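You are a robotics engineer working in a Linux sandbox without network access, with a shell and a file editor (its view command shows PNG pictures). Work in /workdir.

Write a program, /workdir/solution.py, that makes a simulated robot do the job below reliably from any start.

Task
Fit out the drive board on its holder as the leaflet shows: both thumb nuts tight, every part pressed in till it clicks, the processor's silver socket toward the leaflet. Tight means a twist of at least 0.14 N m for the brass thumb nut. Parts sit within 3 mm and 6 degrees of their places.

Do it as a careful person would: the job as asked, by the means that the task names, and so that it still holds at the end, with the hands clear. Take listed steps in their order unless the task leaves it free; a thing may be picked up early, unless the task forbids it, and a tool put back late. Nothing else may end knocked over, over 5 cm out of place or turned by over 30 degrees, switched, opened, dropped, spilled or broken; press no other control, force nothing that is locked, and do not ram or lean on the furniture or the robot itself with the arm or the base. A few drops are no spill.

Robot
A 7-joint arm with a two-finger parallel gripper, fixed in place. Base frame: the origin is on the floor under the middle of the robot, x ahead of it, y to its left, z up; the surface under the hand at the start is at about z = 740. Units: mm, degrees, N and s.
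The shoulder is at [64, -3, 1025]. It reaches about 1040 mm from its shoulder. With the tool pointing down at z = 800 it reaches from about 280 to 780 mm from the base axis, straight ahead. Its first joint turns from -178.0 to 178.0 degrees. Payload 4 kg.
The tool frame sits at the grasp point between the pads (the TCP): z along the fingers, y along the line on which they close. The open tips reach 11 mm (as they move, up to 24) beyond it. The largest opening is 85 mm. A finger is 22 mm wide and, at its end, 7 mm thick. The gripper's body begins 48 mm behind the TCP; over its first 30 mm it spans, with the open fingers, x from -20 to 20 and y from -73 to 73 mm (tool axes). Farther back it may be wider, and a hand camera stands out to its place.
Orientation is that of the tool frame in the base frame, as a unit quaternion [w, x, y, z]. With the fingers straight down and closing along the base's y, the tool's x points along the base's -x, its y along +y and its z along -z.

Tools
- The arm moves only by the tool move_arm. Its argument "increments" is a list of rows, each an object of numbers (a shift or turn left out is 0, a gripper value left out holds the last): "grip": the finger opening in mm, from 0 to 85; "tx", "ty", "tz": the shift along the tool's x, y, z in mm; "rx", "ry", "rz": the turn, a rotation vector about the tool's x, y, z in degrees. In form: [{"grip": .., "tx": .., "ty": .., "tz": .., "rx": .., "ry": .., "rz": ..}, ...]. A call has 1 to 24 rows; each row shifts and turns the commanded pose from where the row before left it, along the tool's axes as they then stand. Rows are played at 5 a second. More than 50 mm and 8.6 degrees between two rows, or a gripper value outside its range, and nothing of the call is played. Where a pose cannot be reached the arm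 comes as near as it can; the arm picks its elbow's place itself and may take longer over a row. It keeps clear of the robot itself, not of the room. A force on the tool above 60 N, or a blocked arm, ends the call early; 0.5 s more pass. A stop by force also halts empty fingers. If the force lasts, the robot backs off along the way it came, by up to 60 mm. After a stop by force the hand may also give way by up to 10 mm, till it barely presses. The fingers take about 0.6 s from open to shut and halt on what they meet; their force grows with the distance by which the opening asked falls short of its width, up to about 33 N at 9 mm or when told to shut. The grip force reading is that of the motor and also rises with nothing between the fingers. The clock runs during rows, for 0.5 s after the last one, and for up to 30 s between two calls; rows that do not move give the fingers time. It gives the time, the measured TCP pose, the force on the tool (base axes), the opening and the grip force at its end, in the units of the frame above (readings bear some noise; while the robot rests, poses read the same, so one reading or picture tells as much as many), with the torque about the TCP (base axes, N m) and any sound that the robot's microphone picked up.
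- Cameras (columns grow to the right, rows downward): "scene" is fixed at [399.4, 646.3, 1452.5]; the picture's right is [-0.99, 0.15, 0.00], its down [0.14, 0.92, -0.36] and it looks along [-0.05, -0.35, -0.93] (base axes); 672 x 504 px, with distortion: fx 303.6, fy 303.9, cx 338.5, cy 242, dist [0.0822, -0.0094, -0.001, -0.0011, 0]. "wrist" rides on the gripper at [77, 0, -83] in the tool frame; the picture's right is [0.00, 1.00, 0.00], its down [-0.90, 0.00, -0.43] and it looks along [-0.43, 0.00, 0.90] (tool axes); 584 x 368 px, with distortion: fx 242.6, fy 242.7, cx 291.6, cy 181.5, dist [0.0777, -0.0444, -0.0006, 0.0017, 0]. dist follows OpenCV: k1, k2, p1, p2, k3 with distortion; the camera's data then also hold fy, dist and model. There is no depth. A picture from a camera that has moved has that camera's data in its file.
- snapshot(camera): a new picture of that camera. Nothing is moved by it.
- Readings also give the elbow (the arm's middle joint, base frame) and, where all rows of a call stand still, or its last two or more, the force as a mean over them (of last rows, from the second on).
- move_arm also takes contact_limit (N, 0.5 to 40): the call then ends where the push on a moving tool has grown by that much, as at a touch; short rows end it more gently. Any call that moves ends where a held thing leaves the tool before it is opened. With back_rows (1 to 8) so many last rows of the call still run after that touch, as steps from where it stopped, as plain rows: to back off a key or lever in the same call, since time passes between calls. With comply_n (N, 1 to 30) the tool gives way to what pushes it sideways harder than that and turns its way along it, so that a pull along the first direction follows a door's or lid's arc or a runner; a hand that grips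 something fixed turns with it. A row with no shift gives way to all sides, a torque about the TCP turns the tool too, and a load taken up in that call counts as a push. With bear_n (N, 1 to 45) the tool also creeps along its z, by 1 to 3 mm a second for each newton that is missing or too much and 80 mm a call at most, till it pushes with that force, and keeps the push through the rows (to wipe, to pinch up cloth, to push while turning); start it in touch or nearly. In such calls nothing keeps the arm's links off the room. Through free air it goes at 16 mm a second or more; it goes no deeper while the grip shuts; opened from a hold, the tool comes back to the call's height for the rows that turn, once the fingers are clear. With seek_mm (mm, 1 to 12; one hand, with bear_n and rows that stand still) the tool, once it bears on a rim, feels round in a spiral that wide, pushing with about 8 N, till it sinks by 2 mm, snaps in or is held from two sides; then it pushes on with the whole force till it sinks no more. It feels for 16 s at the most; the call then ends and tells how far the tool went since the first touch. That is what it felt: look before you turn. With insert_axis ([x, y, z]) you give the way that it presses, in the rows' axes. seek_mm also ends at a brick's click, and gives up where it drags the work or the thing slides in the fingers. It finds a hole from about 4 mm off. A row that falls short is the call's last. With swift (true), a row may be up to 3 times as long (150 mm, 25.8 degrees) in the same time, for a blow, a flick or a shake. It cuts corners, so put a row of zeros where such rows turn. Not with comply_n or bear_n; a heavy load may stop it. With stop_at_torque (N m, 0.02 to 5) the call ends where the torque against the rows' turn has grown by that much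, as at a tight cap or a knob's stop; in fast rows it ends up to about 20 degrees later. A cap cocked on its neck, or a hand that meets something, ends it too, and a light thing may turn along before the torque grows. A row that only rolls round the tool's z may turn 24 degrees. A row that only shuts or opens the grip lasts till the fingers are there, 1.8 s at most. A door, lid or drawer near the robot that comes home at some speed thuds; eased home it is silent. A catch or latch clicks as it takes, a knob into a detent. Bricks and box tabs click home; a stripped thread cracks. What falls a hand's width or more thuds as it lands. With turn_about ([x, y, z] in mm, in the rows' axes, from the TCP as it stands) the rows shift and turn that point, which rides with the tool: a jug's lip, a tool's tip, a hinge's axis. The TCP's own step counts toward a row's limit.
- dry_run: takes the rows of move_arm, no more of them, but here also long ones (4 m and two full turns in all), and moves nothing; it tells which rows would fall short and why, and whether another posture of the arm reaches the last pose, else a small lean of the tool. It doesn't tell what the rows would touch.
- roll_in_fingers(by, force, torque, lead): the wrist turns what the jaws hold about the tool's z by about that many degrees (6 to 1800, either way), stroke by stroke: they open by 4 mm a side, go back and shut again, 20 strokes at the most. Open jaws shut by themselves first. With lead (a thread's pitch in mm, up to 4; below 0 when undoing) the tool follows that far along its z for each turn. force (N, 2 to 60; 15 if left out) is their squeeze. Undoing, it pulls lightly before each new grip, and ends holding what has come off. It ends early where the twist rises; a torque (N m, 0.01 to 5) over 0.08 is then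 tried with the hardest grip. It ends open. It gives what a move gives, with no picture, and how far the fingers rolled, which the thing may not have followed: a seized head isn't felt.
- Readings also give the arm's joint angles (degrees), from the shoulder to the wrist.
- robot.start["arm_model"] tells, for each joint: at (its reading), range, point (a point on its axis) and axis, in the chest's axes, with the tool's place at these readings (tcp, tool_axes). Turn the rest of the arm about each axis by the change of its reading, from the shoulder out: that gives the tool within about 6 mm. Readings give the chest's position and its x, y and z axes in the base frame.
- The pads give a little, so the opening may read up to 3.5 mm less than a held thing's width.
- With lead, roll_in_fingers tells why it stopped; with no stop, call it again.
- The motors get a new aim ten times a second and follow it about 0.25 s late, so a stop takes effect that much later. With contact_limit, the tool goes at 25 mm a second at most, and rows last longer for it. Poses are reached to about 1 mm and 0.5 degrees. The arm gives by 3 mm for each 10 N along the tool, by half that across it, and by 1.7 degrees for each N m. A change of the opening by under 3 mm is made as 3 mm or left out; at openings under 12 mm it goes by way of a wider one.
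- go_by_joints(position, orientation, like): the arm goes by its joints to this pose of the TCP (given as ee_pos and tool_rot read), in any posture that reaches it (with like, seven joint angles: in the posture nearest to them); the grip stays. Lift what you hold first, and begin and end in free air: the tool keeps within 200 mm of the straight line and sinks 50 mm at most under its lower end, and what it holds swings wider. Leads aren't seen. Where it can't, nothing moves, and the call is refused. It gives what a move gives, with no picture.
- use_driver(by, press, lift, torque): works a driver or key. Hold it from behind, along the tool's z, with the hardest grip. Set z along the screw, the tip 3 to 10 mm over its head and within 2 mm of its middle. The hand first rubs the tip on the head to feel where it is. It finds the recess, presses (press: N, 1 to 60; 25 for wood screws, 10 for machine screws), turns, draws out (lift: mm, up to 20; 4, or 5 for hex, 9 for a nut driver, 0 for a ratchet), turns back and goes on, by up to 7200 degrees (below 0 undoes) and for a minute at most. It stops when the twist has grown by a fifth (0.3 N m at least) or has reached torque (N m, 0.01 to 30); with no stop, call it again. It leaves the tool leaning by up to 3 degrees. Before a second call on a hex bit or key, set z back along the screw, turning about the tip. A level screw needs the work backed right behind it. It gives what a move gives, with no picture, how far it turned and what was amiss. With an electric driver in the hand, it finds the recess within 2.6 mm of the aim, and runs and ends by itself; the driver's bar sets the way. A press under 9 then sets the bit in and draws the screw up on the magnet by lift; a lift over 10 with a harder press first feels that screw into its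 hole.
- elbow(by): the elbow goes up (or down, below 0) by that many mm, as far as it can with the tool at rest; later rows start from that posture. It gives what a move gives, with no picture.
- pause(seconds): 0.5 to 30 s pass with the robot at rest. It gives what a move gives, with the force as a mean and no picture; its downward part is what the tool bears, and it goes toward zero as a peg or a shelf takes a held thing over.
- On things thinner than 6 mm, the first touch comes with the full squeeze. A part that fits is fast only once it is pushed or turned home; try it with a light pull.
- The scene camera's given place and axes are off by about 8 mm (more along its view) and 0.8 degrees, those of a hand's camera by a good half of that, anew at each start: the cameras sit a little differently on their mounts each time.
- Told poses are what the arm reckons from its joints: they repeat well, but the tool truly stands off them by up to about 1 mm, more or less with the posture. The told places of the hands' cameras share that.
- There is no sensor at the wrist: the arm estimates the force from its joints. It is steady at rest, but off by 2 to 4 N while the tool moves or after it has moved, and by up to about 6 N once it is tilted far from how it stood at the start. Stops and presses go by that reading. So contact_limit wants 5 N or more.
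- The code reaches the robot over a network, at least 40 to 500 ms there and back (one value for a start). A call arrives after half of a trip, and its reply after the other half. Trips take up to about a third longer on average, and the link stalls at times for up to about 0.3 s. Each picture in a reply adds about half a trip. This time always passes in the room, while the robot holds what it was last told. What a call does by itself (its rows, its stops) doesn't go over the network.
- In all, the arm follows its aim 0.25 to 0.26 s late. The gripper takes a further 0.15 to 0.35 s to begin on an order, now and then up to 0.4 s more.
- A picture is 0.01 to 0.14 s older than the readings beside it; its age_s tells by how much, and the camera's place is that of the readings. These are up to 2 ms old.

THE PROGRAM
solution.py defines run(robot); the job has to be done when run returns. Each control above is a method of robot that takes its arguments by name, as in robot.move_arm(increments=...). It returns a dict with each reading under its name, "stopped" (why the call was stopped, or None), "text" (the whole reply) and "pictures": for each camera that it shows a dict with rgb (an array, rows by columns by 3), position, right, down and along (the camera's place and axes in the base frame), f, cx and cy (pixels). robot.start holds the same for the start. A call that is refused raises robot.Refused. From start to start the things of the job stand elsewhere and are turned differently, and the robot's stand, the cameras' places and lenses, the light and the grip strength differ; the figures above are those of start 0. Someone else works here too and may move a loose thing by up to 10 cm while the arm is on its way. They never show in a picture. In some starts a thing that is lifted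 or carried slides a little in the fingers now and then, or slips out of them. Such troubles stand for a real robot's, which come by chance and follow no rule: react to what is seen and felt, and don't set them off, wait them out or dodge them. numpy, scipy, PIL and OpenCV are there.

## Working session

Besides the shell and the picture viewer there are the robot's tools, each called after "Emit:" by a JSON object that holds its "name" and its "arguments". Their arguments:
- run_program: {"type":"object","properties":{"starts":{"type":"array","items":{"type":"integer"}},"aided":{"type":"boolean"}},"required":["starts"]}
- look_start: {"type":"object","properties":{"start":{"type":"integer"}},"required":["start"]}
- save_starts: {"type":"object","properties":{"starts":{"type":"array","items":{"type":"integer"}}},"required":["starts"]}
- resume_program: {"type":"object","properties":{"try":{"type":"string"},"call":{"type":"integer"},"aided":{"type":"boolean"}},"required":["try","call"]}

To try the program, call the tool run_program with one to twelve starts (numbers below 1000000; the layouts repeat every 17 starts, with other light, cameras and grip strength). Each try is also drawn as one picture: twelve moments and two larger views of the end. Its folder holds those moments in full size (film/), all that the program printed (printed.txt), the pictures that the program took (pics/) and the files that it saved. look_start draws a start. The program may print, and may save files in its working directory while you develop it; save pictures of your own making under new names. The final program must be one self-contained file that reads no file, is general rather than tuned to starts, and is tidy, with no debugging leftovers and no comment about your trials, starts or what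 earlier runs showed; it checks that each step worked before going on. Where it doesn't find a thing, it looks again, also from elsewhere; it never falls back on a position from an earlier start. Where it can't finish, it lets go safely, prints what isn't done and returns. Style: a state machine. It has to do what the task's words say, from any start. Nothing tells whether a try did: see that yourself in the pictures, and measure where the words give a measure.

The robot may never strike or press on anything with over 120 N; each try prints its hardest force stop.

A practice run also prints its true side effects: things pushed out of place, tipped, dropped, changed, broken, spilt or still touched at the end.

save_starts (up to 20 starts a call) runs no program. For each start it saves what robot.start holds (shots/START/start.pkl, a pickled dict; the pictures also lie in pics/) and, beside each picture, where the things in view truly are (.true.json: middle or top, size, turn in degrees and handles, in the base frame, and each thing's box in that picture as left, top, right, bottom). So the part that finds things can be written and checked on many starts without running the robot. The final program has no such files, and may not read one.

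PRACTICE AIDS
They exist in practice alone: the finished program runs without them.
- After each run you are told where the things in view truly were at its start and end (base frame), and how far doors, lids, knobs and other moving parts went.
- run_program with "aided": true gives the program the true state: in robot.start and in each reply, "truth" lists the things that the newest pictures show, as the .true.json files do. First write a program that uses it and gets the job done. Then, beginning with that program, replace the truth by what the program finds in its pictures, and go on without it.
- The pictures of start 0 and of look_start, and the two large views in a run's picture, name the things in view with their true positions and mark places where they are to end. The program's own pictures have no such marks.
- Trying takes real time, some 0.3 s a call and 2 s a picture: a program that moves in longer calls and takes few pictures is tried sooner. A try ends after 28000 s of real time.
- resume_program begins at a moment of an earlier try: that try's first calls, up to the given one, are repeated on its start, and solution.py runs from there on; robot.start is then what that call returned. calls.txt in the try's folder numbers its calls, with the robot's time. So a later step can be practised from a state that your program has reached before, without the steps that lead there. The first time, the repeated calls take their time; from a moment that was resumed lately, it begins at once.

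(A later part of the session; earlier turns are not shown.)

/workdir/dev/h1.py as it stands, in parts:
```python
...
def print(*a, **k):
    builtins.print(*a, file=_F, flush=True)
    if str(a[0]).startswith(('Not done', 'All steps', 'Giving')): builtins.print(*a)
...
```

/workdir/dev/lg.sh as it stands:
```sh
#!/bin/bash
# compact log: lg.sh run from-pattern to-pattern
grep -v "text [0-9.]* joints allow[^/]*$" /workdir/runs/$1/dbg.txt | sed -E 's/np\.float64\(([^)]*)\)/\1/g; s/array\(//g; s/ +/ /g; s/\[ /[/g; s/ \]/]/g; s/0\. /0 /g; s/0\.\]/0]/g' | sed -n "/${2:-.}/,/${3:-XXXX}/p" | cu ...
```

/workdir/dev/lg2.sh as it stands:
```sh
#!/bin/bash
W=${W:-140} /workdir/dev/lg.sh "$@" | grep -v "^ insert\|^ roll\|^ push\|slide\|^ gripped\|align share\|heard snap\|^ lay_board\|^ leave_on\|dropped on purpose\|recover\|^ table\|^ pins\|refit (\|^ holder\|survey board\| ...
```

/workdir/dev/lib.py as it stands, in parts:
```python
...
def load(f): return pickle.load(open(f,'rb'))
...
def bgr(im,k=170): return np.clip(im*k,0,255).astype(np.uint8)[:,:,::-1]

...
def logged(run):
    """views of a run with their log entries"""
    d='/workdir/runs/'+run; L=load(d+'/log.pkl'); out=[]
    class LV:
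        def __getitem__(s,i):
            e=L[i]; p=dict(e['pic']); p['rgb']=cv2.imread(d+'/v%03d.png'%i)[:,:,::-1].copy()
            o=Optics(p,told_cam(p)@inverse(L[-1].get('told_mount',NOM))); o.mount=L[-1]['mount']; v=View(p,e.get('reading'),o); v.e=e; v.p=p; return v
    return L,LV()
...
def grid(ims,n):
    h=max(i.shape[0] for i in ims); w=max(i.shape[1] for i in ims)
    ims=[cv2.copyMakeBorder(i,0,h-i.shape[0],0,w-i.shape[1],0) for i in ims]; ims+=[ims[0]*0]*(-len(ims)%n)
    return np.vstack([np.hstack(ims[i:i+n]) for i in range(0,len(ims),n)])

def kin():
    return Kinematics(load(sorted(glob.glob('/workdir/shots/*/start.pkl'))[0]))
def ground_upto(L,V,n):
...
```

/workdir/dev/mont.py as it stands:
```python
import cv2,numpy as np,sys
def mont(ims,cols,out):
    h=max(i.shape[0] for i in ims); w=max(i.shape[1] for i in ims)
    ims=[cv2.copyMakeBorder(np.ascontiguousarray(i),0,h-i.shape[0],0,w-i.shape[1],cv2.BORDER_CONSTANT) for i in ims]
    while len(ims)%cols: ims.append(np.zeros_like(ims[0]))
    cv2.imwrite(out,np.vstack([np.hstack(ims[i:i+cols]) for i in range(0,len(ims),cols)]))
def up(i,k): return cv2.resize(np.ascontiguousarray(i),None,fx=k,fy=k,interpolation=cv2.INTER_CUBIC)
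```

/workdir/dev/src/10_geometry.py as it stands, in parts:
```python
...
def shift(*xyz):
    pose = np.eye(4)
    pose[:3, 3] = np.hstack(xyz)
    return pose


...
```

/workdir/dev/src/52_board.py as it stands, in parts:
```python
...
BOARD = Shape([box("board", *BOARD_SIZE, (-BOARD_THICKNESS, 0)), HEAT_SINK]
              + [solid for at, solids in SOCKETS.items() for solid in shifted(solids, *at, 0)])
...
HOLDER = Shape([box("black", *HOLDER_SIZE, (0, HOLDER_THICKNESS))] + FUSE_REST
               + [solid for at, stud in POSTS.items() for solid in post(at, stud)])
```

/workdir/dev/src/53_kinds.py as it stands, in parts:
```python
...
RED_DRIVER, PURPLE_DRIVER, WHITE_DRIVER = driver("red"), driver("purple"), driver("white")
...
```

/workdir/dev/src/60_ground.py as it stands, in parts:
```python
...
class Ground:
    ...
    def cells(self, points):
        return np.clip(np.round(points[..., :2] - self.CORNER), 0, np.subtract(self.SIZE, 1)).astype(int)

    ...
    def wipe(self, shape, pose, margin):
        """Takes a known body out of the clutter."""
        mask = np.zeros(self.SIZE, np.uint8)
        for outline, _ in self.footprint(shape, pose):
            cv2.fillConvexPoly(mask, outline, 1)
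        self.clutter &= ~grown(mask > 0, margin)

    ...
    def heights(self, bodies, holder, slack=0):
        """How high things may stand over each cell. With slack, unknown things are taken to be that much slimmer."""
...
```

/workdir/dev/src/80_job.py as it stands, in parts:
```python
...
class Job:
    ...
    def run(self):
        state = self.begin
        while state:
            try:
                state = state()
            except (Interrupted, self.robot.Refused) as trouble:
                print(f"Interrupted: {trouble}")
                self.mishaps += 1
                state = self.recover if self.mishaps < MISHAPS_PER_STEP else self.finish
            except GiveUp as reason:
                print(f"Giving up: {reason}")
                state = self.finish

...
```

Emit:
{"name": "run_program", "arguments": {"starts": [2027,2028,2030,2031,2032,2033,2034,2039,2041,2048,2049,2050], "aided": true}}

```text
start 2027: the program ran to its end; ended at 1672 s after 765 calls; force stops 0; side effects: none; picture: runs/067_start2027/film.png
truly, at the start (base frame, mm): green drive board middle [702.0, 347.0, 754.0], turned 19.0 degrees; brass thumb nut middle [598.0, 137.0, 747.0], turned 127.0 degrees; brass thumb nut middle [836.0, 317.0, 747.0], turned 91.0 degrees; blue processor module middle [754.0, -35.0, 747.0], turned 161.0 degrees; red motor driver middle [550.0, 15.0, 747.0], turned 73.0 degrees; purple motor driver middle [573.0, 73.0, 747.0], turned -79.0 degrees; white motor driver middle [632.0, -25.0, 747.0], turned 137.0 degrees; orange relay middle [625.0, -110.0, 748.0], turned 4.0 degrees; round buzzer middle [659.0, 36.0, 749.0], turned -56.0 degrees; yellow fuse middle [707.0, -122.0, 742.0], turned 21.0 degrees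; green terminal block middle [837.0, -25.0, 746.0], turned 45.0 degrees; green terminal block middle [868.0, 125.0, 746.0], turned -149.0 degrees; grey speed knob middle [686.0, -45.0, 748.0], turned -124.0 degrees
truly, at the end (base frame, mm): green drive board middle [719.0, 145.0, 772.0], turned -90.0 degrees; brass thumb nut middle [771.0, 69.0, 767.0], turned -141.0 degrees; brass thumb nut middle [669.0, 221.0, 767.0], turned -19.0 degrees; blue processor module middle [722.0, 211.0, 769.0], turned -90.0 degrees; red motor driver middle [757.0, 189.0, 773.0], turned 90.0 degrees; purple motor driver middle [757.0, 149.0, 773.0], turned 90.0 degrees; white motor driver middle [757.0, 109.0, 773.0], turned 90.0 degrees; orange relay middle [718.0, 103.0, 773.0], turned -90.0 degrees; round buzzer middle [719.0, 175.0, 771.0], turned 90.0 degrees; yellow fuse middle [718.0, 73.0, 771.0], turned -89.0 degrees; green terminal block middle [675.0, 141.0, 773.0], turned 90.0 degrees; green terminal block middle [675.0, 177.0, 773.0], turned 90.0 degrees; grey speed knob middle [677.0, 103.0, 775.0], turned -79.0 degrees
truly, parts that move: flat brown box lid flap turns from 90 (shut) to 0 (open) degrees: 0 at the start, 0 to 0 on the way, 0 at the end
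All steps are done.

start 2028: the program ran to its end; ended at 2053 s after 833 calls; force stops 0; side effects: none; picture: runs/067_start2028/film.png
truly, at the start (base frame, mm): green drive board middle [752.0, 486.0, 754.0], turned 30.0 degrees; brass thumb nut middle [462.0, 184.0, 747.0], turned 46.0 degrees; brass thumb nut middle [550.0, 116.0, 747.0], turned -68.0 degrees; blue processor module middle [475.0, 128.0, 747.0], turned -20.0 degrees; red motor driver middle [720.0, 248.0, 747.0], turned 178.0 degrees; purple motor driver middle [646.0, 11.0, 747.0], turned 152.0 degrees; white motor driver middle [514.0, 379.0, 747.0], turned 166.0 degrees; orange relay middle [519.0, 243.0, 748.0], turned 46.0 degrees; round buzzer middle [524.0, 66.0, 749.0], turned 73.0 degrees; yellow fuse middle [744.0, -34.0, 742.0], turned -166.0 degrees; green terminal block middle [745.0, 111.0, 746.0], turned 100.0 degrees; green terminal block middle [595.0, 66.0, 746.0], turned 34.0 degrees; grey speed knob middle [684.0, 74.0, 748.0], turned -32.0 degrees; small gripper middle [565.0, -105.0, 801.0], turned -90.0 degrees; wooden gripper stand middle [565.0, -105.0, 786.0], turned -90.0 degrees; grey fuse stand middle [740.0, 170.0, 744.0], turned -90.0 degrees
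truly, at the end (base frame, mm): green drive board middle [620.0, 245.0, 772.0], turned -90.0 degrees; brass thumb nut middle [569.0, 321.0, 767.0], turned 41.0 degrees; brass thumb nut middle [671.0, 169.0, 767.0], turned 24.0 degrees; blue processor module middle [623.0, 311.0, 769.0], turned -91.0 degrees; red motor driver middle [658.0, 289.0, 773.0], turned -90.0 degrees; purple motor driver middle [658.0, 249.0, 773.0], turned 90.0 degrees; white motor driver middle [658.0, 209.0, 773.0], turned 89.0 degrees; orange relay middle [618.0, 203.0, 773.0], turned -91.0 degrees; round buzzer middle [620.0, 275.0, 771.0], turned 88.0 degrees; yellow fuse middle [618.0, 173.0, 772.0], turned -91.0 degrees; green terminal block middle [576.0, 242.0, 773.0], turned 90.0 degrees; green terminal block middle [576.0, 278.0, 773.0], turned -90.0 degrees; grey speed knob middle [578.0, 204.0, 775.0], turned -78.0 degrees
All steps are done.

start 2030: the program ran to its end; ended at 1953 s after 829 calls; force stops 0; side effects: none; picture: runs/067_start2030/film.png
truly, at the start (base frame, mm): green drive board middle [530.0, 345.0, 754.0], turned -40.0 degrees; brass thumb nut middle [672.0, 322.0, 747.0], turned -98.0 degrees; brass thumb nut middle [648.0, -93.0, 747.0], turned -34.0 degrees; blue processor module middle [476.0, -54.0, 747.0], turned -1.0 degrees; red motor driver middle [526.0, -50.0, 747.0], turned -11.0 degrees; purple motor driver middle [409.0, 90.0, 747.0], turned 67.0 degrees; white motor driver middle [359.0, -96.0, 747.0], turned -120.0 degrees; orange relay middle [677.0, 82.0, 748.0], turned -124.0 degrees; round buzzer middle [562.0, -190.0, 749.0], turned -167.0 degrees; yellow fuse middle [603.0, -173.0, 742.0], turned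 -145.0 degrees; green terminal block middle [741.0, -88.0, 746.0], turned 56.0 degrees; green terminal block middle [367.0, -26.0, 746.0], turned 51.0 degrees; grey speed knob middle [418.0, 142.0, 748.0], turned 65.0 degrees; grey fuse stand middle [690.0, 20.0, 744.0], turned -90.0 degrees; board leaflet middle [882.0, 105.0, 873.0], turned -91.0 degrees; small gripper middle [515.0, -255.0, 801.0], turned -90.0 degrees
truly, at the end (base frame, mm): green drive board middle [569.0, 95.0, 772.0], turned -90.0 degrees; brass thumb nut middle [621.0, 19.0, 767.0], turned -7.0 degrees; brass thumb nut middle [519.0, 171.0, 767.0], turned -126.0 degrees; blue processor module middle [572.0, 161.0, 769.0], turned -90.0 degrees; red motor driver middle [607.0, 139.0, 773.0], turned 90.0 degrees; purple motor driver middle [607.0, 99.0, 773.0], turned 90.0 degrees; white motor driver middle [607.0, 59.0, 773.0], turned 90.0 degrees; orange relay middle [568.0, 53.0, 773.0], turned -90.0 degrees; round buzzer middle [569.0, 125.0, 771.0], turned 90.0 degrees; yellow fuse middle [568.0, 23.0, 771.0], turned -91.0 degrees; green terminal block middle [525.0, 91.0, 773.0], turned -90.0 degrees; green terminal block middle [525.0, 127.0, 773.0], turned -89.0 degrees; grey speed knob middle [527.0, 53.0, 775.0], turned 111.0 degrees
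truly, parts that move: flat brown box lid flap turns from 90 (shut) to 0 (open) degrees: 0 at the start, 0 to 0 on the way, 0 at the end; flat brown box right lid wing turns from 90 (shut) to 0 (open) degrees: 0 at the start, 0 to 0 on the way, 0 at the end; flat brown box lid turns from 90 (shut) to 0 (open) degrees: 0 at the start, 0 to 0 on the way, 0 at the end
All steps are done.

start 2031: the program ran to its end; ended at 1896 s after 838 calls; force stops 0; side effects: none; picture: runs/067_start2031/film.png
truly, at the start (base frame, mm): green drive board middle [595.0, 414.0, 754.0], turned -22.0 degrees; brass thumb nut middle [731.0, -146.0, 747.0], turned 143.0 degrees; brass thumb nut middle [733.0, 76.0, 747.0], turned -118.0 degrees; blue processor module middle [471.0, -87.0, 747.0], turned 168.0 degrees; red motor driver middle [537.0, -191.0, 747.0], turned 22.0 degrees; purple motor driver middle [459.0, 78.0, 747.0], turned -109.0 degrees; white motor driver middle [720.0, 277.0, 747.0], turned 164.0 degrees; orange relay middle [573.0, 262.0, 748.0], turned 24.0 degrees; round buzzer middle [396.0, -146.0, 749.0], turned 132.0 degrees; yellow fuse middle [574.0, -76.0, 742.0], turned -172.0 degrees; green terminal block middle [530.0, -119.0, 746.0], turned -137.0 degrees; green terminal block middle [627.0, 226.0, 746.0], turned 33.0 degrees; grey speed knob middle [685.0, 207.0, 748.0], turned -126.0 degrees; small gripper middle [515.0, -255.0, 801.0], turned -90.0 degrees; wooden gripper stand middle [515.0, -255.0, 786.0], turned -90.0 degrees; servo controller middle [605.0, -255.0, 751.0], turned -90.0 degrees
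truly, at the end (base frame, mm): green drive board middle [570.0, 96.0, 772.0], turned -90.0 degrees; brass thumb nut middle [621.0, 19.0, 767.0], turned -127.0 degrees; brass thumb nut middle [519.0, 171.0, 767.0], turned 141.0 degrees; blue processor module middle [572.0, 162.0, 769.0], turned -90.0 degrees; red motor driver middle [608.0, 140.0, 773.0], turned 90.0 degrees; purple motor driver middle [608.0, 100.0, 773.0], turned 91.0 degrees; white motor driver middle [608.0, 60.0, 773.0], turned -90.0 degrees; orange relay middle [569.0, 54.0, 773.0], turned -90.0 degrees; round buzzer middle [570.0, 126.0, 771.0], turned 93.0 degrees; yellow fuse middle [568.0, 24.0, 772.0], turned -90.0 degrees; green terminal block middle [526.0, 92.0, 773.0], turned 90.0 degrees; green terminal block middle [526.0, 128.0, 773.0], turned -91.0 degrees; grey speed knob middle [528.0, 54.0, 775.0], turned -81.0 degrees
truly, parts that move: flat brown box lid flap turns from 90 (shut) to 0 (open) degrees: 0 at the start, 0 to 0 on the way, 0 at the end; flat brown box right lid wing turns from 90 (shut) to 0 (open) degrees: 0 at the start, 0 to 0 on the way, 0 at the end; flat brown box lid turns from 90 (shut) to 0 (open) degrees: 0 at the start, 0 to 0 on the way, 0 at the end
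All steps are done.

start 2032: the program ran to its end; ended at 1808 s after 788 calls; force stops 0; side effects: none; picture: runs/067_start2032/film.png
truly, at the start (base frame, mm): green drive board middle [555.0, 431.0, 754.0], turned 162.0 degrees; brass thumb nut middle [439.0, 23.0, 747.0], turned -42.0 degrees; brass thumb nut middle [748.0, 204.0, 747.0], turned -116.0 degrees; blue processor module middle [592.0, 23.0, 747.0], turned -96.0 degrees; red motor driver middle [494.0, -12.0, 747.0], turned 96.0 degrees; purple motor driver middle [727.0, -79.0, 747.0], turned 63.0 degrees; white motor driver middle [500.0, 177.0, 747.0], turned 145.0 degrees; orange relay middle [439.0, 252.0, 748.0], turned -156.0 degrees; round buzzer middle [691.0, 42.0, 749.0], turned 11.0 degrees; yellow fuse middle [635.0, -50.0, 742.0], turned 175.0 degrees; green terminal block middle [770.0, 66.0, 746.0], turned -25.0 degrees; green terminal block middle [507.0, 59.0, 746.0], turned -169.0 degrees; grey speed knob middle [774.0, 363.0, 748.0], turned -151.0 degrees; small gripper middle [565.0, -155.0, 801.0], turned -90.0 degrees; grey fuse stand middle [740.0, 120.0, 744.0], turned -90.0 degrees; wooden gripper stand middle [565.0, -155.0, 786.0], turned -90.0 degrees
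truly, at the end (base frame, mm): green drive board middle [619.0, 195.0, 772.0], turned -90.0 degrees; brass thumb nut middle [671.0, 119.0, 767.0], turned 172.0 degrees; brass thumb nut middle [569.0, 271.0, 767.0], turned 83.0 degrees; blue processor module middle [622.0, 261.0, 769.0], turned -90.0 degrees; red motor driver middle [657.0, 239.0, 773.0], turned 91.0 degrees; purple motor driver middle [657.0, 199.0, 773.0], turned 90.0 degrees; white motor driver middle [657.0, 159.0, 773.0], turned 90.0 degrees; orange relay middle [618.0, 153.0, 773.0], turned 90.0 degrees; round buzzer middle [619.0, 225.0, 771.0], turned -91.0 degrees; yellow fuse middle [618.0, 123.0, 771.0], turned -90.0 degrees; green terminal block middle [575.0, 191.0, 773.0], turned 91.0 degrees; green terminal block middle [575.0, 227.0, 773.0], turned -90.0 degrees; grey speed knob middle [577.0, 153.0, 775.0], turned 88.0 degrees
truly, parts that move: flat brown box lid flap turns from 90 (shut) to 0 (open) degrees: 0 at the start, 0 to 0 on the way, 0 at the end
All steps are done.

start 2033: the program ran to its end; ended at 2208 s after 874 calls; force stops 0; side effects: none; picture: runs/067_start2033/film.png
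truly, at the start (base frame, mm): green drive board middle [421.0, 303.0, 754.0], turned -13.0 degrees; brass thumb nut middle [669.0, 384.0, 747.0], turned -47.0 degrees; brass thumb nut middle [521.0, 54.0, 747.0], turned -178.0 degrees; blue processor module middle [662.0, 9.0, 747.0], turned 61.0 degrees; red motor driver middle [755.0, 176.0, 747.0], turned -49.0 degrees; purple motor driver middle [418.0, 105.0, 747.0], turned 111.0 degrees; white motor driver middle [713.0, 230.0, 747.0], turned 7.0 degrees; orange relay middle [510.0, 126.0, 748.0], turned -105.0 degrees; round buzzer middle [622.0, 285.0, 749.0], turned 150.0 degrees; yellow fuse middle [590.0, -96.0, 742.0], turned 8.0 degrees; green terminal block middle [786.0, 260.0, 746.0], turned 66.0 degrees; green terminal block middle [569.0, -8.0, 746.0], turned 90.0 degrees; grey speed knob middle [659.0, 336.0, 748.0], turned 50.0 degrees; small gripper middle [565.0, -205.0, 801.0], turned -90.0 degrees; grey fuse stand middle [740.0, 70.0, 744.0], turned -90.0 degrees; wooden gripper stand middle [565.0, -205.0, 786.0], turned -90.0 degrees
truly, at the end (base frame, mm): green drive board middle [620.0, 145.0, 772.0], turned -90.0 degrees; brass thumb nut middle [671.0, 69.0, 767.0], turned -114.0 degrees; brass thumb nut middle [569.0, 221.0, 767.0], turned -127.0 degrees; blue processor module middle [623.0, 211.0, 769.0], turned -90.0 degrees; red motor driver middle [658.0, 189.0, 773.0], turned 91.0 degrees; purple motor driver middle [658.0, 149.0, 773.0], turned 90.0 degrees; white motor driver middle [658.0, 109.0, 773.0], turned -90.0 degrees; orange relay middle [619.0, 103.0, 773.0], turned 90.0 degrees; round buzzer middle [620.0, 175.0, 771.0], turned 90.0 degrees; yellow fuse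 middle [619.0, 73.0, 772.0], turned -90.0 degrees; green terminal block middle [576.0, 177.0, 773.0], turned -89.0 degrees; green terminal block middle [576.0, 141.0, 773.0], turned 90.0 degrees; grey speed knob middle [578.0, 103.0, 775.0], turned 96.0 degrees
truly, parts that move: flat brown box lid flap turns from 90 (shut) to 0 (open) degrees: 0 at the start, 0 to 0 on the way, 0 at the end; flat brown box right lid wing turns from 90 (shut) to 0 (open) degrees: 0 at the start, 0 to 0 on the way, 0 at the end
All steps are done.

start 2034: the program ran to its end; ended at 2282 s after 1061 calls; force stops 0; side effects: none; picture: runs/067_start2034/film.png
truly, at the start (base frame, mm): green drive board middle [662.0, 524.0, 754.0], turned 146.0 degrees; brass thumb nut middle [428.0, 385.0, 747.0], turned 8.0 degrees; brass thumb nut middle [435.0, 454.0, 747.0], turned 129.0 degrees; blue processor module middle [381.0, 290.0, 747.0], turned 2.0 degrees; red motor driver middle [455.0, 331.0, 747.0], turned 11.0 degrees; purple motor driver middle [543.0, 60.0, 747.0], turned 61.0 degrees; white motor driver middle [448.0, 56.0, 747.0], turned -74.0 degrees; orange relay middle [751.0, 254.0, 748.0], turned -50.0 degrees; round buzzer middle [632.0, 80.0, 749.0], turned -72.0 degrees; yellow fuse middle [568.0, 139.0, 745.0], turned -51.0 degrees; green terminal block middle [495.0, 54.0, 746.0], turned 166.0 degrees; green terminal block middle [554.0, 14.0, 746.0], turned -114.0 degrees; grey speed knob middle [718.0, 113.0, 748.0], turned -89.0 degrees; small gripper middle [515.0, -105.0, 801.0], turned -90.0 degrees; wooden gripper stand middle [515.0, -105.0, 786.0], turned -90.0 degrees; wrist servo middle [504.0, -195.0, 772.0],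 turned -90.0 degrees
truly, at the end (base frame, mm): green drive board middle [570.0, 244.0, 772.0], turned -90.0 degrees; brass thumb nut middle [519.0, 321.0, 767.0], turned -81.0 degrees; brass thumb nut middle [621.0, 169.0, 767.0], turned -134.0 degrees; blue processor module middle [573.0, 310.0, 769.0], turned -90.0 degrees; red motor driver middle [608.0, 288.0, 773.0], turned 90.0 degrees; purple motor driver middle [608.0, 248.0, 773.0], turned 90.0 degrees; white motor driver middle [608.0, 208.0, 773.0], turned 90.0 degrees; orange relay middle [568.0, 202.0, 773.0], turned -90.0 degrees; round buzzer middle [570.0, 274.0, 771.0], turned 90.0 degrees; yellow fuse middle [568.0, 172.0, 771.0], turned -91.0 degrees; green terminal block middle [526.0, 277.0, 773.0], turned -90.0 degrees; green terminal block middle [526.0, 241.0, 773.0], turned 90.0 degrees; grey speed knob middle [528.0, 203.0, 775.0], turned -74.0 degrees; grey fuse stand middle [690.0, 170.0, 744.0], turned -90.0 degrees
truly, parts that move: flat brown box lid flap turns from 90 (shut) to 0 (open) degrees: 0 at the start, 0 to 0 on the way, 0 at the end
All steps are done.

start 2039: the program ran to its end; ended at 1874 s after 815 calls; force stops 0; side effects: none; picture: runs/067_start2039/film.png
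truly, at the start (base frame, mm): green drive board middle [490.0, 375.0, 754.0], turned 55.0 degrees; brass thumb nut middle [498.0, -90.0, 747.0], turned -107.0 degrees; brass thumb nut middle [468.0, 193.0, 747.0], turned -84.0 degrees; blue processor module middle [772.0, 5.0, 747.0], turned -102.0 degrees; red motor driver middle [546.0, 19.0, 747.0], turned -133.0 degrees; purple motor driver middle [667.0, -1.0, 747.0], turned 131.0 degrees; white motor driver middle [686.0, 369.0, 747.0], turned -55.0 degrees; orange relay middle [667.0, -89.0, 748.0], turned 149.0 degrees; yellow fuse middle [755.0, 218.0, 742.0], turned -70.0 degrees; green terminal block middle [747.0, 145.0, 746.0], turned 83.0 degrees; green terminal block middle [580.0, -100.0, 746.0], turned -126.0 degrees; grey speed knob middle [594.0, -24.0, 748.0], turned -143.0 degrees; small gripper middle [565.0, -205.0, 801.0], turned -90.0 degrees; wooden gripper stand middle [565.0, -205.0, 786.0], turned -90.0 degrees
truly, at the end (base frame, mm): green drive board middle [620.0, 145.0, 772.0], turned -90.0 degrees; brass thumb nut middle [671.0, 69.0, 767.0], turned 104.0 degrees; brass thumb nut middle [569.0, 221.0, 767.0], turned -79.0 degrees; blue processor module middle [623.0, 211.0, 769.0], turned -90.0 degrees; red motor driver middle [658.0, 189.0, 773.0], turned 90.0 degrees; purple motor driver middle [658.0, 149.0, 773.0], turned 90.0 degrees; white motor driver middle [658.0, 109.0, 773.0], turned 90.0 degrees; orange relay middle [618.0, 103.0, 773.0], turned 90.0 degrees; round buzzer middle [620.0, 175.0, 771.0], turned -87.0 degrees; yellow fuse middle [618.0, 73.0, 771.0], turned -90.0 degrees; green terminal block middle [576.0, 177.0, 773.0], turned -90.0 degrees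; green terminal block middle [576.0, 141.0, 773.0], turned 90.0 degrees; grey speed knob middle [577.0, 103.0, 775.0], turned -98.0 degrees
truly, parts that move: flat brown box lid flap turns from 90 (shut) to 0 (open) degrees: 0 at the start, 0 to 0 on the way, 0 at the end; flat brown box right lid wing turns from 90 (shut) to 0 (open) degrees: 0 at the start, 0 to 0 on the way, 0 at the end
All steps are done.

start 2041: the program ran to its end; ended at 1862 s after 852 calls; force stops 0; side effects: none; picture: runs/067_start2041/film.png
truly, at the start (base frame, mm): green drive board middle [473.0, 274.0, 754.0], turned -99.0 degrees; brass thumb nut middle [841.0, 382.0, 747.0], turned -128.0 degrees; brass thumb nut middle [658.0, 385.0, 747.0], turned -125.0 degrees; blue processor module middle [470.0, 136.0, 747.0], turned 13.0 degrees; red motor driver middle [750.0, 195.0, 747.0], turned -116.0 degrees; purple motor driver middle [842.0, 111.0, 747.0], turned 4.0 degrees; white motor driver middle [707.0, -83.0, 747.0], turned -45.0 degrees; orange relay middle [465.0, 67.0, 748.0], turned 35.0 degrees; round buzzer middle [500.0, 17.0, 749.0], turned 98.0 degrees; yellow fuse middle [815.0, 193.0, 742.0], turned -98.0 degrees; green terminal block middle [675.0, 35.0, 746.0], turned -142.0 degrees; green terminal block middle [634.0, -95.0, 746.0], turned -120.0 degrees; grey speed knob middle [554.0, 151.0, 748.0], turned 62.0 degrees; small gripper middle [615.0, -155.0, 801.0], turned -90.0 degrees; wooden gripper stand middle [615.0, -155.0, 786.0], turned -90.0 degrees; grey fuse stand middle [790.0, 120.0, 744.0], turned -90.0 degrees
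truly, at the end (base frame, mm): green drive board middle [670.0, 196.0, 772.0], turned -90.0 degrees; brass thumb nut middle [721.0, 119.0, 767.0], turned 18.0 degrees; brass thumb nut middle [619.0, 271.0, 767.0], turned 124.0 degrees; blue processor module middle [672.0, 262.0, 769.0], turned -90.0 degrees; red motor driver middle [708.0, 240.0, 773.0], turned 90.0 degrees; purple motor driver middle [708.0, 200.0, 773.0], turned 91.0 degrees; white motor driver middle [708.0, 160.0, 773.0], turned 90.0 degrees; orange relay middle [669.0, 154.0, 773.0], turned -90.0 degrees; round buzzer middle [670.0, 226.0, 771.0], turned 89.0 degrees; yellow fuse middle [669.0, 124.0, 771.0], turned -90.0 degrees; green terminal block middle [626.0, 228.0, 773.0], turned 91.0 degrees; green terminal block middle [626.0, 192.0, 773.0], turned 91.0 degrees; grey speed knob middle [628.0, 154.0, 775.0], turned 106.0 degrees
truly, parts that move: flat brown box lid flap turns from 90 (shut) to 0 (open) degrees: 0 at the start, 0 to 0 on the way, 0 at the end
All steps are done.

start 2048: the program ran to its end; ended at 1939 s after 868 calls; force stops 0; side effects: none; picture: runs/067_start2048/film.png
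truly, at the start (base frame, mm): green drive board middle [595.0, 414.0, 754.0], turned -22.0 degrees; brass thumb nut middle [731.0, -146.0, 747.0], turned 143.0 degrees; brass thumb nut middle [733.0, 76.0, 747.0], turned -118.0 degrees; blue processor module middle [471.0, -87.0, 747.0], turned 168.0 degrees; red motor driver middle [537.0, -191.0, 747.0], turned 22.0 degrees; purple motor driver middle [459.0, 78.0, 747.0], turned -109.0 degrees; white motor driver middle [720.0, 277.0, 747.0], turned 164.0 degrees; orange relay middle [573.0, 262.0, 748.0], turned 24.0 degrees; round buzzer middle [396.0, -146.0, 749.0], turned 132.0 degrees; yellow fuse middle [574.0, -76.0, 742.0], turned -172.0 degrees; green terminal block middle [530.0, -119.0, 746.0], turned -137.0 degrees; green terminal block middle [627.0, 226.0, 746.0], turned 33.0 degrees; grey speed knob middle [685.0, 207.0, 748.0], turned -126.0 degrees; small gripper middle [515.0, -255.0, 801.0], turned -90.0 degrees; wooden gripper stand middle [515.0, -255.0, 786.0], turned -90.0 degrees; wrist servo middle [504.0, -345.0, 772.0], turned -90.0 degrees
truly, at the end (base frame, mm): green drive board middle [569.0, 95.0, 772.0], turned -90.0 degrees; brass thumb nut middle [621.0, 19.0, 767.0], turned -34.0 degrees; brass thumb nut middle [519.0, 171.0, 767.0], turned 160.0 degrees; blue processor module middle [572.0, 161.0, 769.0], turned -90.0 degrees; red motor driver middle [607.0, 139.0, 773.0], turned 90.0 degrees; purple motor driver middle [607.0, 99.0, 773.0], turned 90.0 degrees; white motor driver middle [607.0, 59.0, 773.0], turned -90.0 degrees; orange relay middle [568.0, 53.0, 773.0], turned -90.0 degrees; round buzzer middle [569.0, 125.0, 771.0], turned 87.0 degrees; yellow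 fuse middle [568.0, 23.0, 772.0], turned -89.0 degrees; green terminal block middle [525.0, 91.0, 773.0], turned 90.0 degrees; green terminal block middle [525.0, 127.0, 773.0], turned -90.0 degrees; grey speed knob middle [527.0, 53.0, 775.0], turned -81.0 degrees
truly, parts that move: flat brown box lid flap turns from 90 (shut) to 0 (open) degrees: 0 at the start, 0 to 0 on the way, 0 at the end; flat brown box right lid wing turns from 90 (shut) to 0 (open) degrees: 0 at the start, 0 to 0 on the way, 0 at the end; flat brown box lid turns from 90 (shut) to 0 (open) degrees: 0 at the start, 0 to 0 on the way, 0 at the end
All steps are done.

start 2049: the program ran to its end; ended at 1079 s after 396 calls; force stops 0; side effects: none; picture: runs/067_start2049/film.png
truly, at the start (base frame, mm): green drive board middle [555.0, 431.0, 754.0], turned 162.0 degrees; brass thumb nut middle [439.0, 23.0, 747.0], turned -42.0 degrees; brass thumb nut middle [748.0, 204.0, 747.0], turned -116.0 degrees; blue processor module middle [592.0, 23.0, 747.0], turned -96.0 degrees; red motor driver middle [494.0, -12.0, 747.0], turned 96.0 degrees; purple motor driver middle [727.0, -79.0, 747.0], turned 63.0 degrees; white motor driver middle [500.0, 177.0, 747.0], turned 145.0 degrees; orange relay middle [439.0, 252.0, 748.0], turned -156.0 degrees; round buzzer middle [691.0, 42.0, 749.0], turned 11.0 degrees; yellow fuse middle [635.0, -50.0, 742.0], turned 175.0 degrees; green terminal block middle [770.0, 66.0, 746.0], turned -25.0 degrees; green terminal block middle [507.0, 59.0, 746.0], turned -169.0 degrees; grey speed knob middle [774.0, 363.0, 748.0], turned -151.0 degrees
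truly, at the end (base frame, mm): green drive board middle [619.0, 195.0, 772.0], turned -90.0 degrees; brass thumb nut middle [671.0, 119.0, 767.0], turned 66.0 degrees; brass thumb nut middle [569.0, 271.0, 767.0], turned 148.0 degrees; blue processor module middle [622.0, 261.0, 769.0], turned -90.0 degrees; red motor driver middle [657.0, 239.0, 773.0], turned 90.0 degrees; purple motor driver middle [704.0, -139.0, 750.0], turned 137.0 degrees; white motor driver middle [500.0, 177.0, 747.0], turned 145.0 degrees; orange relay middle [439.0, 252.0, 748.0], turned -156.0 degrees; round buzzer middle [691.0, 42.0, 749.0], turned 11.0 degrees; yellow fuse middle [635.0, -50.0, 742.0], turned 175.0 degrees; green terminal block middle [770.0, 66.0, 746.0], turned -25.0 degrees; green terminal block middle [507.0, 59.0, 746.0], turned -169.0 degrees; grey speed knob middle [774.0, 363.0, 748.0], turned -151.0 degrees
truly, parts that move: flat brown box lid flap turns from 90 (shut) to 0 (open) degrees: 0 at the start, 0 to 0 on the way, 0 at the end
Giving up: there is no way to take the purple driver
Not done: purple driver, white driver, buzzer, relay, fuse, first terminal block, second terminal block, knob

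start 2050: the program ran to its end; ended at 2076 s after 937 calls; force stops 0; side effects: none; picture: runs/067_start2050/film.png
truly, at the start (base frame, mm): green drive board middle [421.0, 303.0, 754.0], turned -13.0 degrees; brass thumb nut middle [669.0, 384.0, 747.0], turned -47.0 degrees; brass thumb nut middle [521.0, 54.0, 747.0], turned -178.0 degrees; blue processor module middle [662.0, 9.0, 747.0], turned 61.0 degrees; red motor driver middle [755.0, 176.0, 747.0], turned -49.0 degrees; purple motor driver middle [418.0, 105.0, 747.0], turned 111.0 degrees; white motor driver middle [713.0, 230.0, 747.0], turned 7.0 degrees; orange relay middle [510.0, 126.0, 748.0], turned -105.0 degrees; round buzzer middle [622.0, 285.0, 749.0], turned 150.0 degrees; yellow fuse middle [590.0, -96.0, 742.0], turned 8.0 degrees; green terminal block middle [786.0, 260.0, 746.0], turned 66.0 degrees; green terminal block middle [569.0, -8.0, 746.0], turned 90.0 degrees; grey speed knob middle [659.0, 336.0, 748.0], turned 50.0 degrees; small gripper middle [565.0, -205.0, 801.0], turned -90.0 degrees; wooden gripper stand middle [565.0, -205.0, 786.0], turned -90.0 degrees; wrist servo middle [554.0, -295.0, 772.0], turned -90.0 degrees
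truly, at the end (base frame, mm): green drive board middle [619.0, 146.0, 772.0], turned -90.0 degrees; brass thumb nut middle [671.0, 69.0, 767.0], turned 35.0 degrees; brass thumb nut middle [569.0, 221.0, 767.0], turned -146.0 degrees; blue processor module middle [622.0, 212.0, 769.0], turned -90.0 degrees; red motor driver middle [657.0, 190.0, 773.0], turned 90.0 degrees; purple motor driver middle [657.0, 150.0, 773.0], turned -90.0 degrees; white motor driver middle [657.0, 110.0, 773.0], turned -89.0 degrees; orange relay middle [618.0, 104.0, 773.0], turned 90.0 degrees; round buzzer middle [619.0, 176.0, 771.0], turned -91.0 degrees; yellow fuse middle [618.0, 74.0, 771.0], turned -90.0 degrees; green terminal block middle [575.0, 178.0, 773.0], turned -90.0 degrees; green terminal block middle [575.0, 142.0, 773.0], turned 90.0 degrees; grey speed knob middle [577.0, 104.0, 775.0], turned 96.0 degrees
truly, parts that move: flat brown box lid flap turns from 90 (shut) to 0 (open) degrees: 0 at the start, 0 to 0 on the way, 0 at the end; flat brown box right lid wing turns from 90 (shut) to 0 (open) degrees: 0 at the start, 0 to 0 on the way, 0 at the end
All steps are done.
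```

```bash
cd /workdir/dev; ./lg2.sh 067_start2049 "Fitted: red"; for d in /workdir/runs/067*; do echo $(basename $d) $(grep "^Interr" $d/dbg.txt | sed 's/Interrupted: //; s/stopped in row [0-9]*: //; s/; the comm.*//' | cut -c1-50 | sort | uniq -c | tr -s ' ' | tr '\n' ';'); done
```

```text
Fitted: red driver
 POSTURE 977.1 [506.92 200.15 870.44] [68.3 31.3 43.8 126.8 72.7 -2.3 -107.7] [36. 26. 0 126. 94. 20 -125.]
 v68 want purple driver at [727.61 -77.57]: ('purple driver', 0.26, 'up', [-0.97, 0 , -0.22]))
[996] plan purple driver: put c12 w20.3 lean 10>10 from [725.34 -82.23] to [719.79 -64.62]
 text 1008.9 stopped in row 4: the held thing left the tool; the commanded pose is now the measured one
Interrupted: stopped in row 4: the held thing left the tool; the commanded pose is now the measured one
 opening 0.0 [727.12 -71.55 803.54]
 POSTURE 1021.4 [507.18 200.13 870.93] [66.4 30.5 41. 126.7 36.6 -0.8 -71.4] [36. 26. 0 126. 94. 20 -125.]
 v71 stray (1.09, [6.8 , 5.07, 16.79]), 'tilt', 175, 'err [-79.37 327.54 26.32] yaw 137.0 tilt 105') 8s
 v78 want purple driver at [705.08 -140.89]: ('purple driver', 0.62, 'up', [0 , 0.97, -0.26]))
 second [0.59, 0.88] [0 0.97 -0.26] err [0.67 0.42 -0.35] yaw 137.0 tilt 105
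Giving up: there is no way to take the purple driver
elbows 35 [31.7 16.2 0.17] [68.2 43.8 1.21]
[1064 v80] finish purple driver
Not done: purple driver, white driver, buzzer, relay, fuse, first terminal block, second terminal block, knob
end t 1079.0 cpu 61
067_start2027
067_start2028
067_start2030 1 the held thing left the tool;
067_start2031
067_start2032
067_start2033 1 the buzzer has slid in the fingers;
067_start2034 1 the buzzer has slid in the fingers; 1 the held thing left the tool; 1 the red driver does not click; 1 the white driver has slid in the fingers;
067_start2039 1 the white driver has slid in the fingers;
067_start2041 1 the first terminal block has slid in the fingers; 1 the held thing left the tool;
067_start2048 1 the held thing left the tool;
067_start2049 1 the held thing left the tool; 1 the second thumb nut has slid in the fingers;
067_start2050 3 the held thing left the tool;
```

```bash
cd /workdir/dev; cat > t63.py <<'EOF'
from lib import *
K=kin(); L,V=logged('067_start2049'); n=len(L)-1; e=L[n]; H=e['holder']; B=e['board']
print([(i,L[i]['name']) for i in range(68,n+1)])
g=ground_upto(L,V,n); g.wipe(PURPLE_DRIVER.shape,shift(704,-139,745),5)
a,b=g.cells(np.array([560,-290.,0])),g.cells(np.array([860,10.,0])); s=np.s_[a[0]:b[0],a[1]:b[1]]
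ims=[up(bgr(g.colours[s],200)[::-1,::-1],1)]
for slack in (0,5):
    h=g.heights([(HOLDER,H),(BOARD,B)],H,slack); ims.append(np.dstack([np.clip((h[s]-740)*1.6,0,255)]*3).astype(np.uint8)[::-1,::-1])
top=np.hstack(ims); bot=np.hstack([V[78].p['rgb'][:,:,::-1],V[79].p['rgb'][:,:,::-1]])
cv2.imwrite('/tmp/a.png',grid([top,bot],1))
EOF
OMP_NUM_THREADS=1 python3 t63.py
```

```text
[(68, 'examine'), (69, 'plan'), (70, 'pick'), (71, 'check_board'), (72, 'check_board'), (73, 'check_board'), (74, 'examine'), (75, 'leads'), (76, 'leads'), (77, 'examine'), (78, 'examine'), (79, 'look_aslant')]
```

View /tmp/a.png

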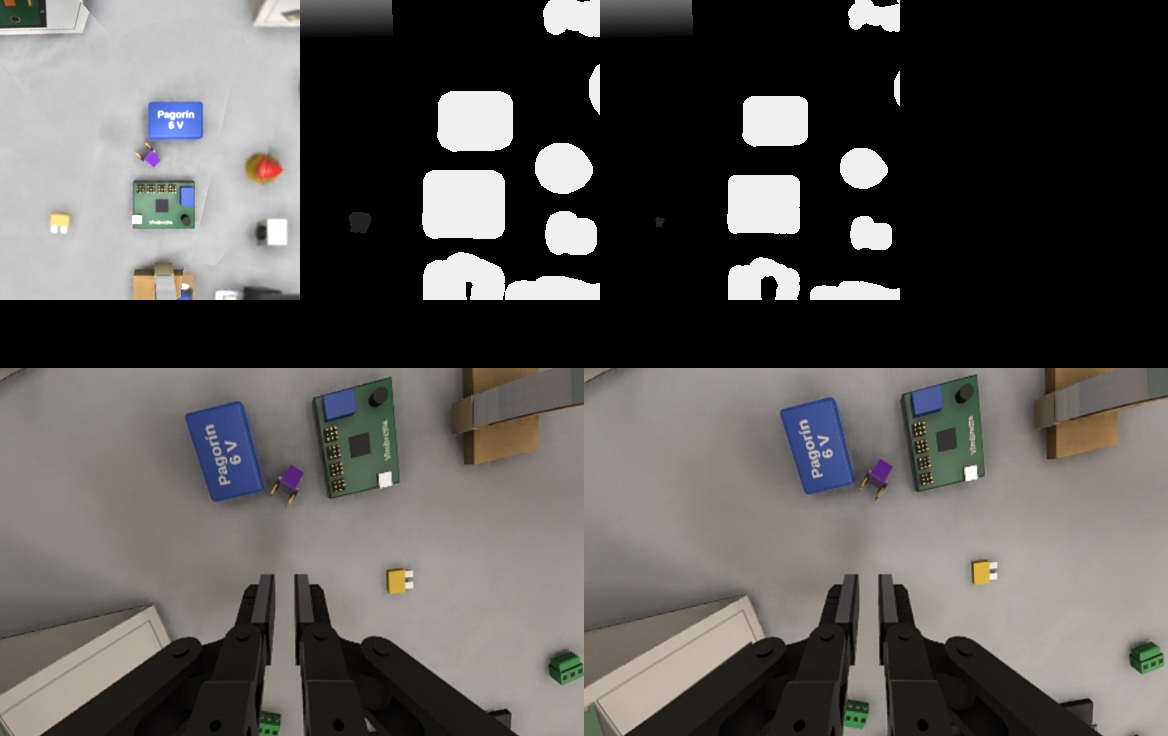

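```bash
cd /workdir/dev; cat src/55_view.py; sed -n 60,110p src/10_geometry.py; cat o_res.py; grep -n "" /workdir/runs/067_start2049/calls.txt | tail -22 | cut -c1-150
```

```text
# ---------------------------------------------------------------------------
# The wrist camera
# ---------------------------------------------------------------------------

def camera_pose(picture):
    pose, axes = shift(picture["position"]), np.array([picture["right"], picture["down"], picture["along"]], float)
    pose[:3, :3] = Rotation.from_matrix(axes.T).as_matrix()
    return pose


class Optics:
    """What is known of the wrist camera: its lens, its blur, and its place on the hand, as told and as it truly is."""

    def __init__(self, picture, reading):
        self.lens, self.blur = Lens(picture), 0.7
        self.mount = self.told_mount = inverse(reading) @ camera_pose(picture)

    def gauge(self, views):
        """Fits the told place to views from all round. The tool's readings are noisy and have a level bias."""
        rows = np.vstack([np.c_[view.reading[:3, :3], np.eye(3, 2)] for view in views])
        gaps = np.concatenate([view.told[:3, 3] - view.reading[:3, 3] for view in views])
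        mount = shift(np.linalg.lstsq(rows, gaps, rcond=None)[0][:3])
        turns = Rotation.from_matrix([view.reading[:3, :3].T @ view.told[:3, :3] for view in views])
        mount[:3, :3] = turns.mean().as_matrix()
        self.mount = self.told_mount = mount


class View:
    """A wrist picture, scaled so that the table is white, with the camera's told pose and the tool's reading."""

    def __init__(self, picture, reading, optics):
        self.told, self.reading, self.optics, self.lens = camera_pose(picture), reading, optics, optics.lens
        image = picture["rgb"].astype(np.float32)
        samples = image[:FREE_ROWS:3, ::3].reshape(-1, 3)
        light = samples.mean(1)
        plain = (light > 0.6 * np.percentile(light, 95)) & (np.ptp(samples, axis=1) < 0.3 * light)
        self.image = image / np.median(samples[plain] if plain.any() else samples, axis=0)
        self.ratio, self.busy = self.against_table()

    @property
    def hand(self):
        return self.told @ inverse(self.optics.told_mount)

    @property
    def camera(self):
        return self.hand @ self.optics.mount

    def sight(self, bodies=()):
        return Sight(self.image, self.lens, inverse(self.camera), self.optics.blur, bodies)

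    def pixels(self, points):
        return self.lens.project(carry(inverse(self.camera), points))

    def shows(self, point, margin=0):
        column, row = self.pixels(point)
        return margin < column < self.lens.width - margin and margin < row < FREE_ROWS - margin

    def points(self, pixels, height):
        """Where the rays through these pixels meet the level plane at that height."""
        rays, origin = self.lens.rays(pixels) @ self.camera[:3, :3].T, self.camera[:3, 3]
        return origin + rays * (height - origin[2]) / np.minimum(rays[:, 2:], -0.05)

    def silhouette(self, bodies):
        """The pixels that these bodies cover."""
        mask = np.zeros(self.image.shape[:2], np.uint8)
        for shape, pose in bodies:
            for corners in np.split(carry(inverse(self.camera) @ pose, shape.corners), shape.first[1:]):
                ends = np.linspace(corners, np.roll(corners, 1, axis=0), 6).reshape(-1, 3)
                if (ends[:, 2] > 20).any():
                    outline = self.lens.project(ends[ends[:, 2] > 20]).clip(-3e3, 3e3)
                    cv2.fillConvexPoly(mask, cv2.convexHull(np.round(outline).astype(np.int32)), 1)
        return mask > 0

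    def against_table(self):
        """The picture over the bare table's local colour, and the pixels that show something else."""
        image = cv2.GaussianBlur(self.image, (0, 0), 0.7)
        small = cv2.resize(image, None, fx=0.25, fy=0.25, interpolation=cv2.INTER_AREA)
        bare = (colourfulness(small) < 0.08) & (abs(small.mean(2) - 0.95) < 0.25)
        table = cv2.resize(fill_in(small, bare, 4), image.shape[1::-1], interpolation=cv2.INTER_LINEAR)
        ratio = image / np.maximum(table, 0.3)
        light = ratio.mean(2)
        edges = cv2.morphologyEx(light, cv2.MORPH_GRADIENT, np.ones((3, 3))) > 0.16
        edged = cv2.erode(cv2.dilate(edges.astype(np.uint8), np.ones((5, 5))), np.ones((7, 7))) > 0
        return ratio, edged | (colourfulness(ratio) > 0.16) | (light < 0.62) | (light > 1.17)


def colourfulness(image):
    return np.ptp(image, axis=-1) / (image.mean(-1) + 0.15)




def nudge(six):
    """The pose for a shift and a rotation vector."""
    return shift(six[:3]) @ turn(six[3:])


def difference(a, b):
    """Shift and rotation vector that lead from pose a to pose b, in a's axes."""
    step = inverse(a) @ b
    return np.r_[step[:3, 3], rotation_vector(step)]


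def wrap(degrees):
    return (degrees + 180.0) % 360.0 - 180.0


def bearing(vector):
    return np.degrees(np.arctan2(vector[1], vector[0]))


def apart(a, b):
    """The level distance between two points."""
    return norm(a[:2] - b[:2])


def angle_between(a, b):
    return np.degrees(np.arccos(np.clip(a @ b, -1, 1)))


def lattice(x, y, z, step):
    """Points that fill the box between these limits."""
    axes = [np.linspace(low, high, int(np.ceil((high - low) / step)) + 1) for low, high in (x, y, z)]
    return np.stack(np.meshgrid(*axes), -1).reshape(-1, 3)


def toward(degrees):
    return turn(Z, degrees)[:3, 0]


def norm(vector):
    return float(np.linalg.norm(vector))


def unit(vector):
    return np.asarray(vector, float) / norm(vector)



def _begin(self):
    self.take_posture()
    self.holder, self.board = np.array([[-0.000556, 1.0, 0.0, 569.472289], [-1.0, -0.000556, 0.0, 95.337746], [0.0, 0.0, 1.0, 739.711513], [0.0, 0.0, 0.0, 1.0]]), np.array([[-0.000712, 1.0, -0.000468, 568.918216], [-0.999999, -0.000713, -0.001119, 94.98822], [-0.001119, 0.000467, 0.999999, 759.282216], [0.0, 0.0, 0.0, 1.0]])
    self.optics.mount, self.optics.told_mount = np.array([[-0.000878, -0.901298, -0.433198, 72.161309], [0.999999, -0.001003, 6.1e-05, -4.490821], [-0.000489, -0.433198, 0.901299, -80.430187], [0.0, 0.0, 0.0, 1.0]]), np.array([[-0.000627, -0.902938, -0.42977, 76.959062], [1.0, -0.000887, 0.000404, 0.012461], [-0.000746, -0.42977, 0.902938, -83.358838], [0.0, 0.0, 0.0, 1.0]])
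    self.done, self.todo = list(STEPS[:4]), list(STEPS[4:5])
    self.look_over_table()
    self.ground.wipe(HOLDER, self.holder, 4); self.ground.wipe(BOARD, self.board, 6)
    self.ground.find_leaflet(self.holder); self.room = self.map_room()
    self.album = self.look_over_board()
    self.last_seen = np.array([574., -151, 925])
    return self.find
Job.begin = _begin
_run2 = run
def run(robot):
    robot.start['pictures'] = robot.snapshot(camera='wrist')['pictures']
    _run2(robot)
375:375 1026.3 s go_by_joints
376:376 1027.7 s move_arm
377:377 1027.9 s snapshot
378:378 1038.9 s move_arm
379:379 1039.8 s elbow
380:380 1039.9 s snapshot
381:381 1043.4 s move_arm
382:382 1043.5 s snapshot
383:383 1048.3 s move_arm
384:384 1048.5 s snapshot
385:385 1054.2 s move_arm
386:386 1055.9 s move_arm
387:387 1056.0 s snapshot
388:388 1059.1 s move_arm
389:389 1060.6 s elbow
390:390 1060.8 s snapshot
391:391 1064.4 s move_arm
392:392 1064.5 s snapshot
393:393 1069.0 s move_arm
394:394 1074.5 s move_arm
395:395 1077.8 s move_arm
396:396 1079.0 s elbow
```

```bash
cd /workdir/dev; ls /workdir/shots | head -30 | tr '\n' ' '; python3 - <<'EOF'
import glob,json,os
seen={}
for d in sorted(glob.glob('/workdir/shots/*')):
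    for f in glob.glob(d+'/pics/*scene*.true.json'):
        J=json.load(open(f)); J=J if isinstance(J,list) else J.get('things',J)
        for t in J:
            c=t.get('centre') or t.get('middle') or t.get('top'); s=t['size']
            seen.setdefault(t['name'],[]).append((c,s))
for k,v in seen.items():
    c,s=v[0]
    if c[2]+s[2]/2>758: print(k,len(v),c,s)
EOF
```

```text
0 1 10 100 1000 1001 101 102 103 104 105 106 107 108 109 11 110 111 112 113 114 115 116 117 118 119 12 120 121 122 green drive board 134 [566.0, 505.0, 754.0] [170.0, 120.0, 28.0]
orange relay 134 [435.0, 178.0, 748.0] [16.0, 19.0, 22.0]
small gripper 75 [615.0, -155.0, 801.0] [22.0, 57.0, 119.0]
wooden gripper stand 70 [615.0, -155.0, 786.0] [60.0, 40.0, 93.0]
wrist servo 44 [554.0, -295.0, 772.0] [74.0, 36.0, 65.0]
servo controller 5 [605.0, -155.0, 751.0] [60.0, 46.0, 23.0]
board leaflet 3 [882.0, 105.0, 873.0] [420.0, 193.0, 265.0]
white camera 1 [625.0, -207.0, 753.0] [24.0, 24.0, 26.0]
```

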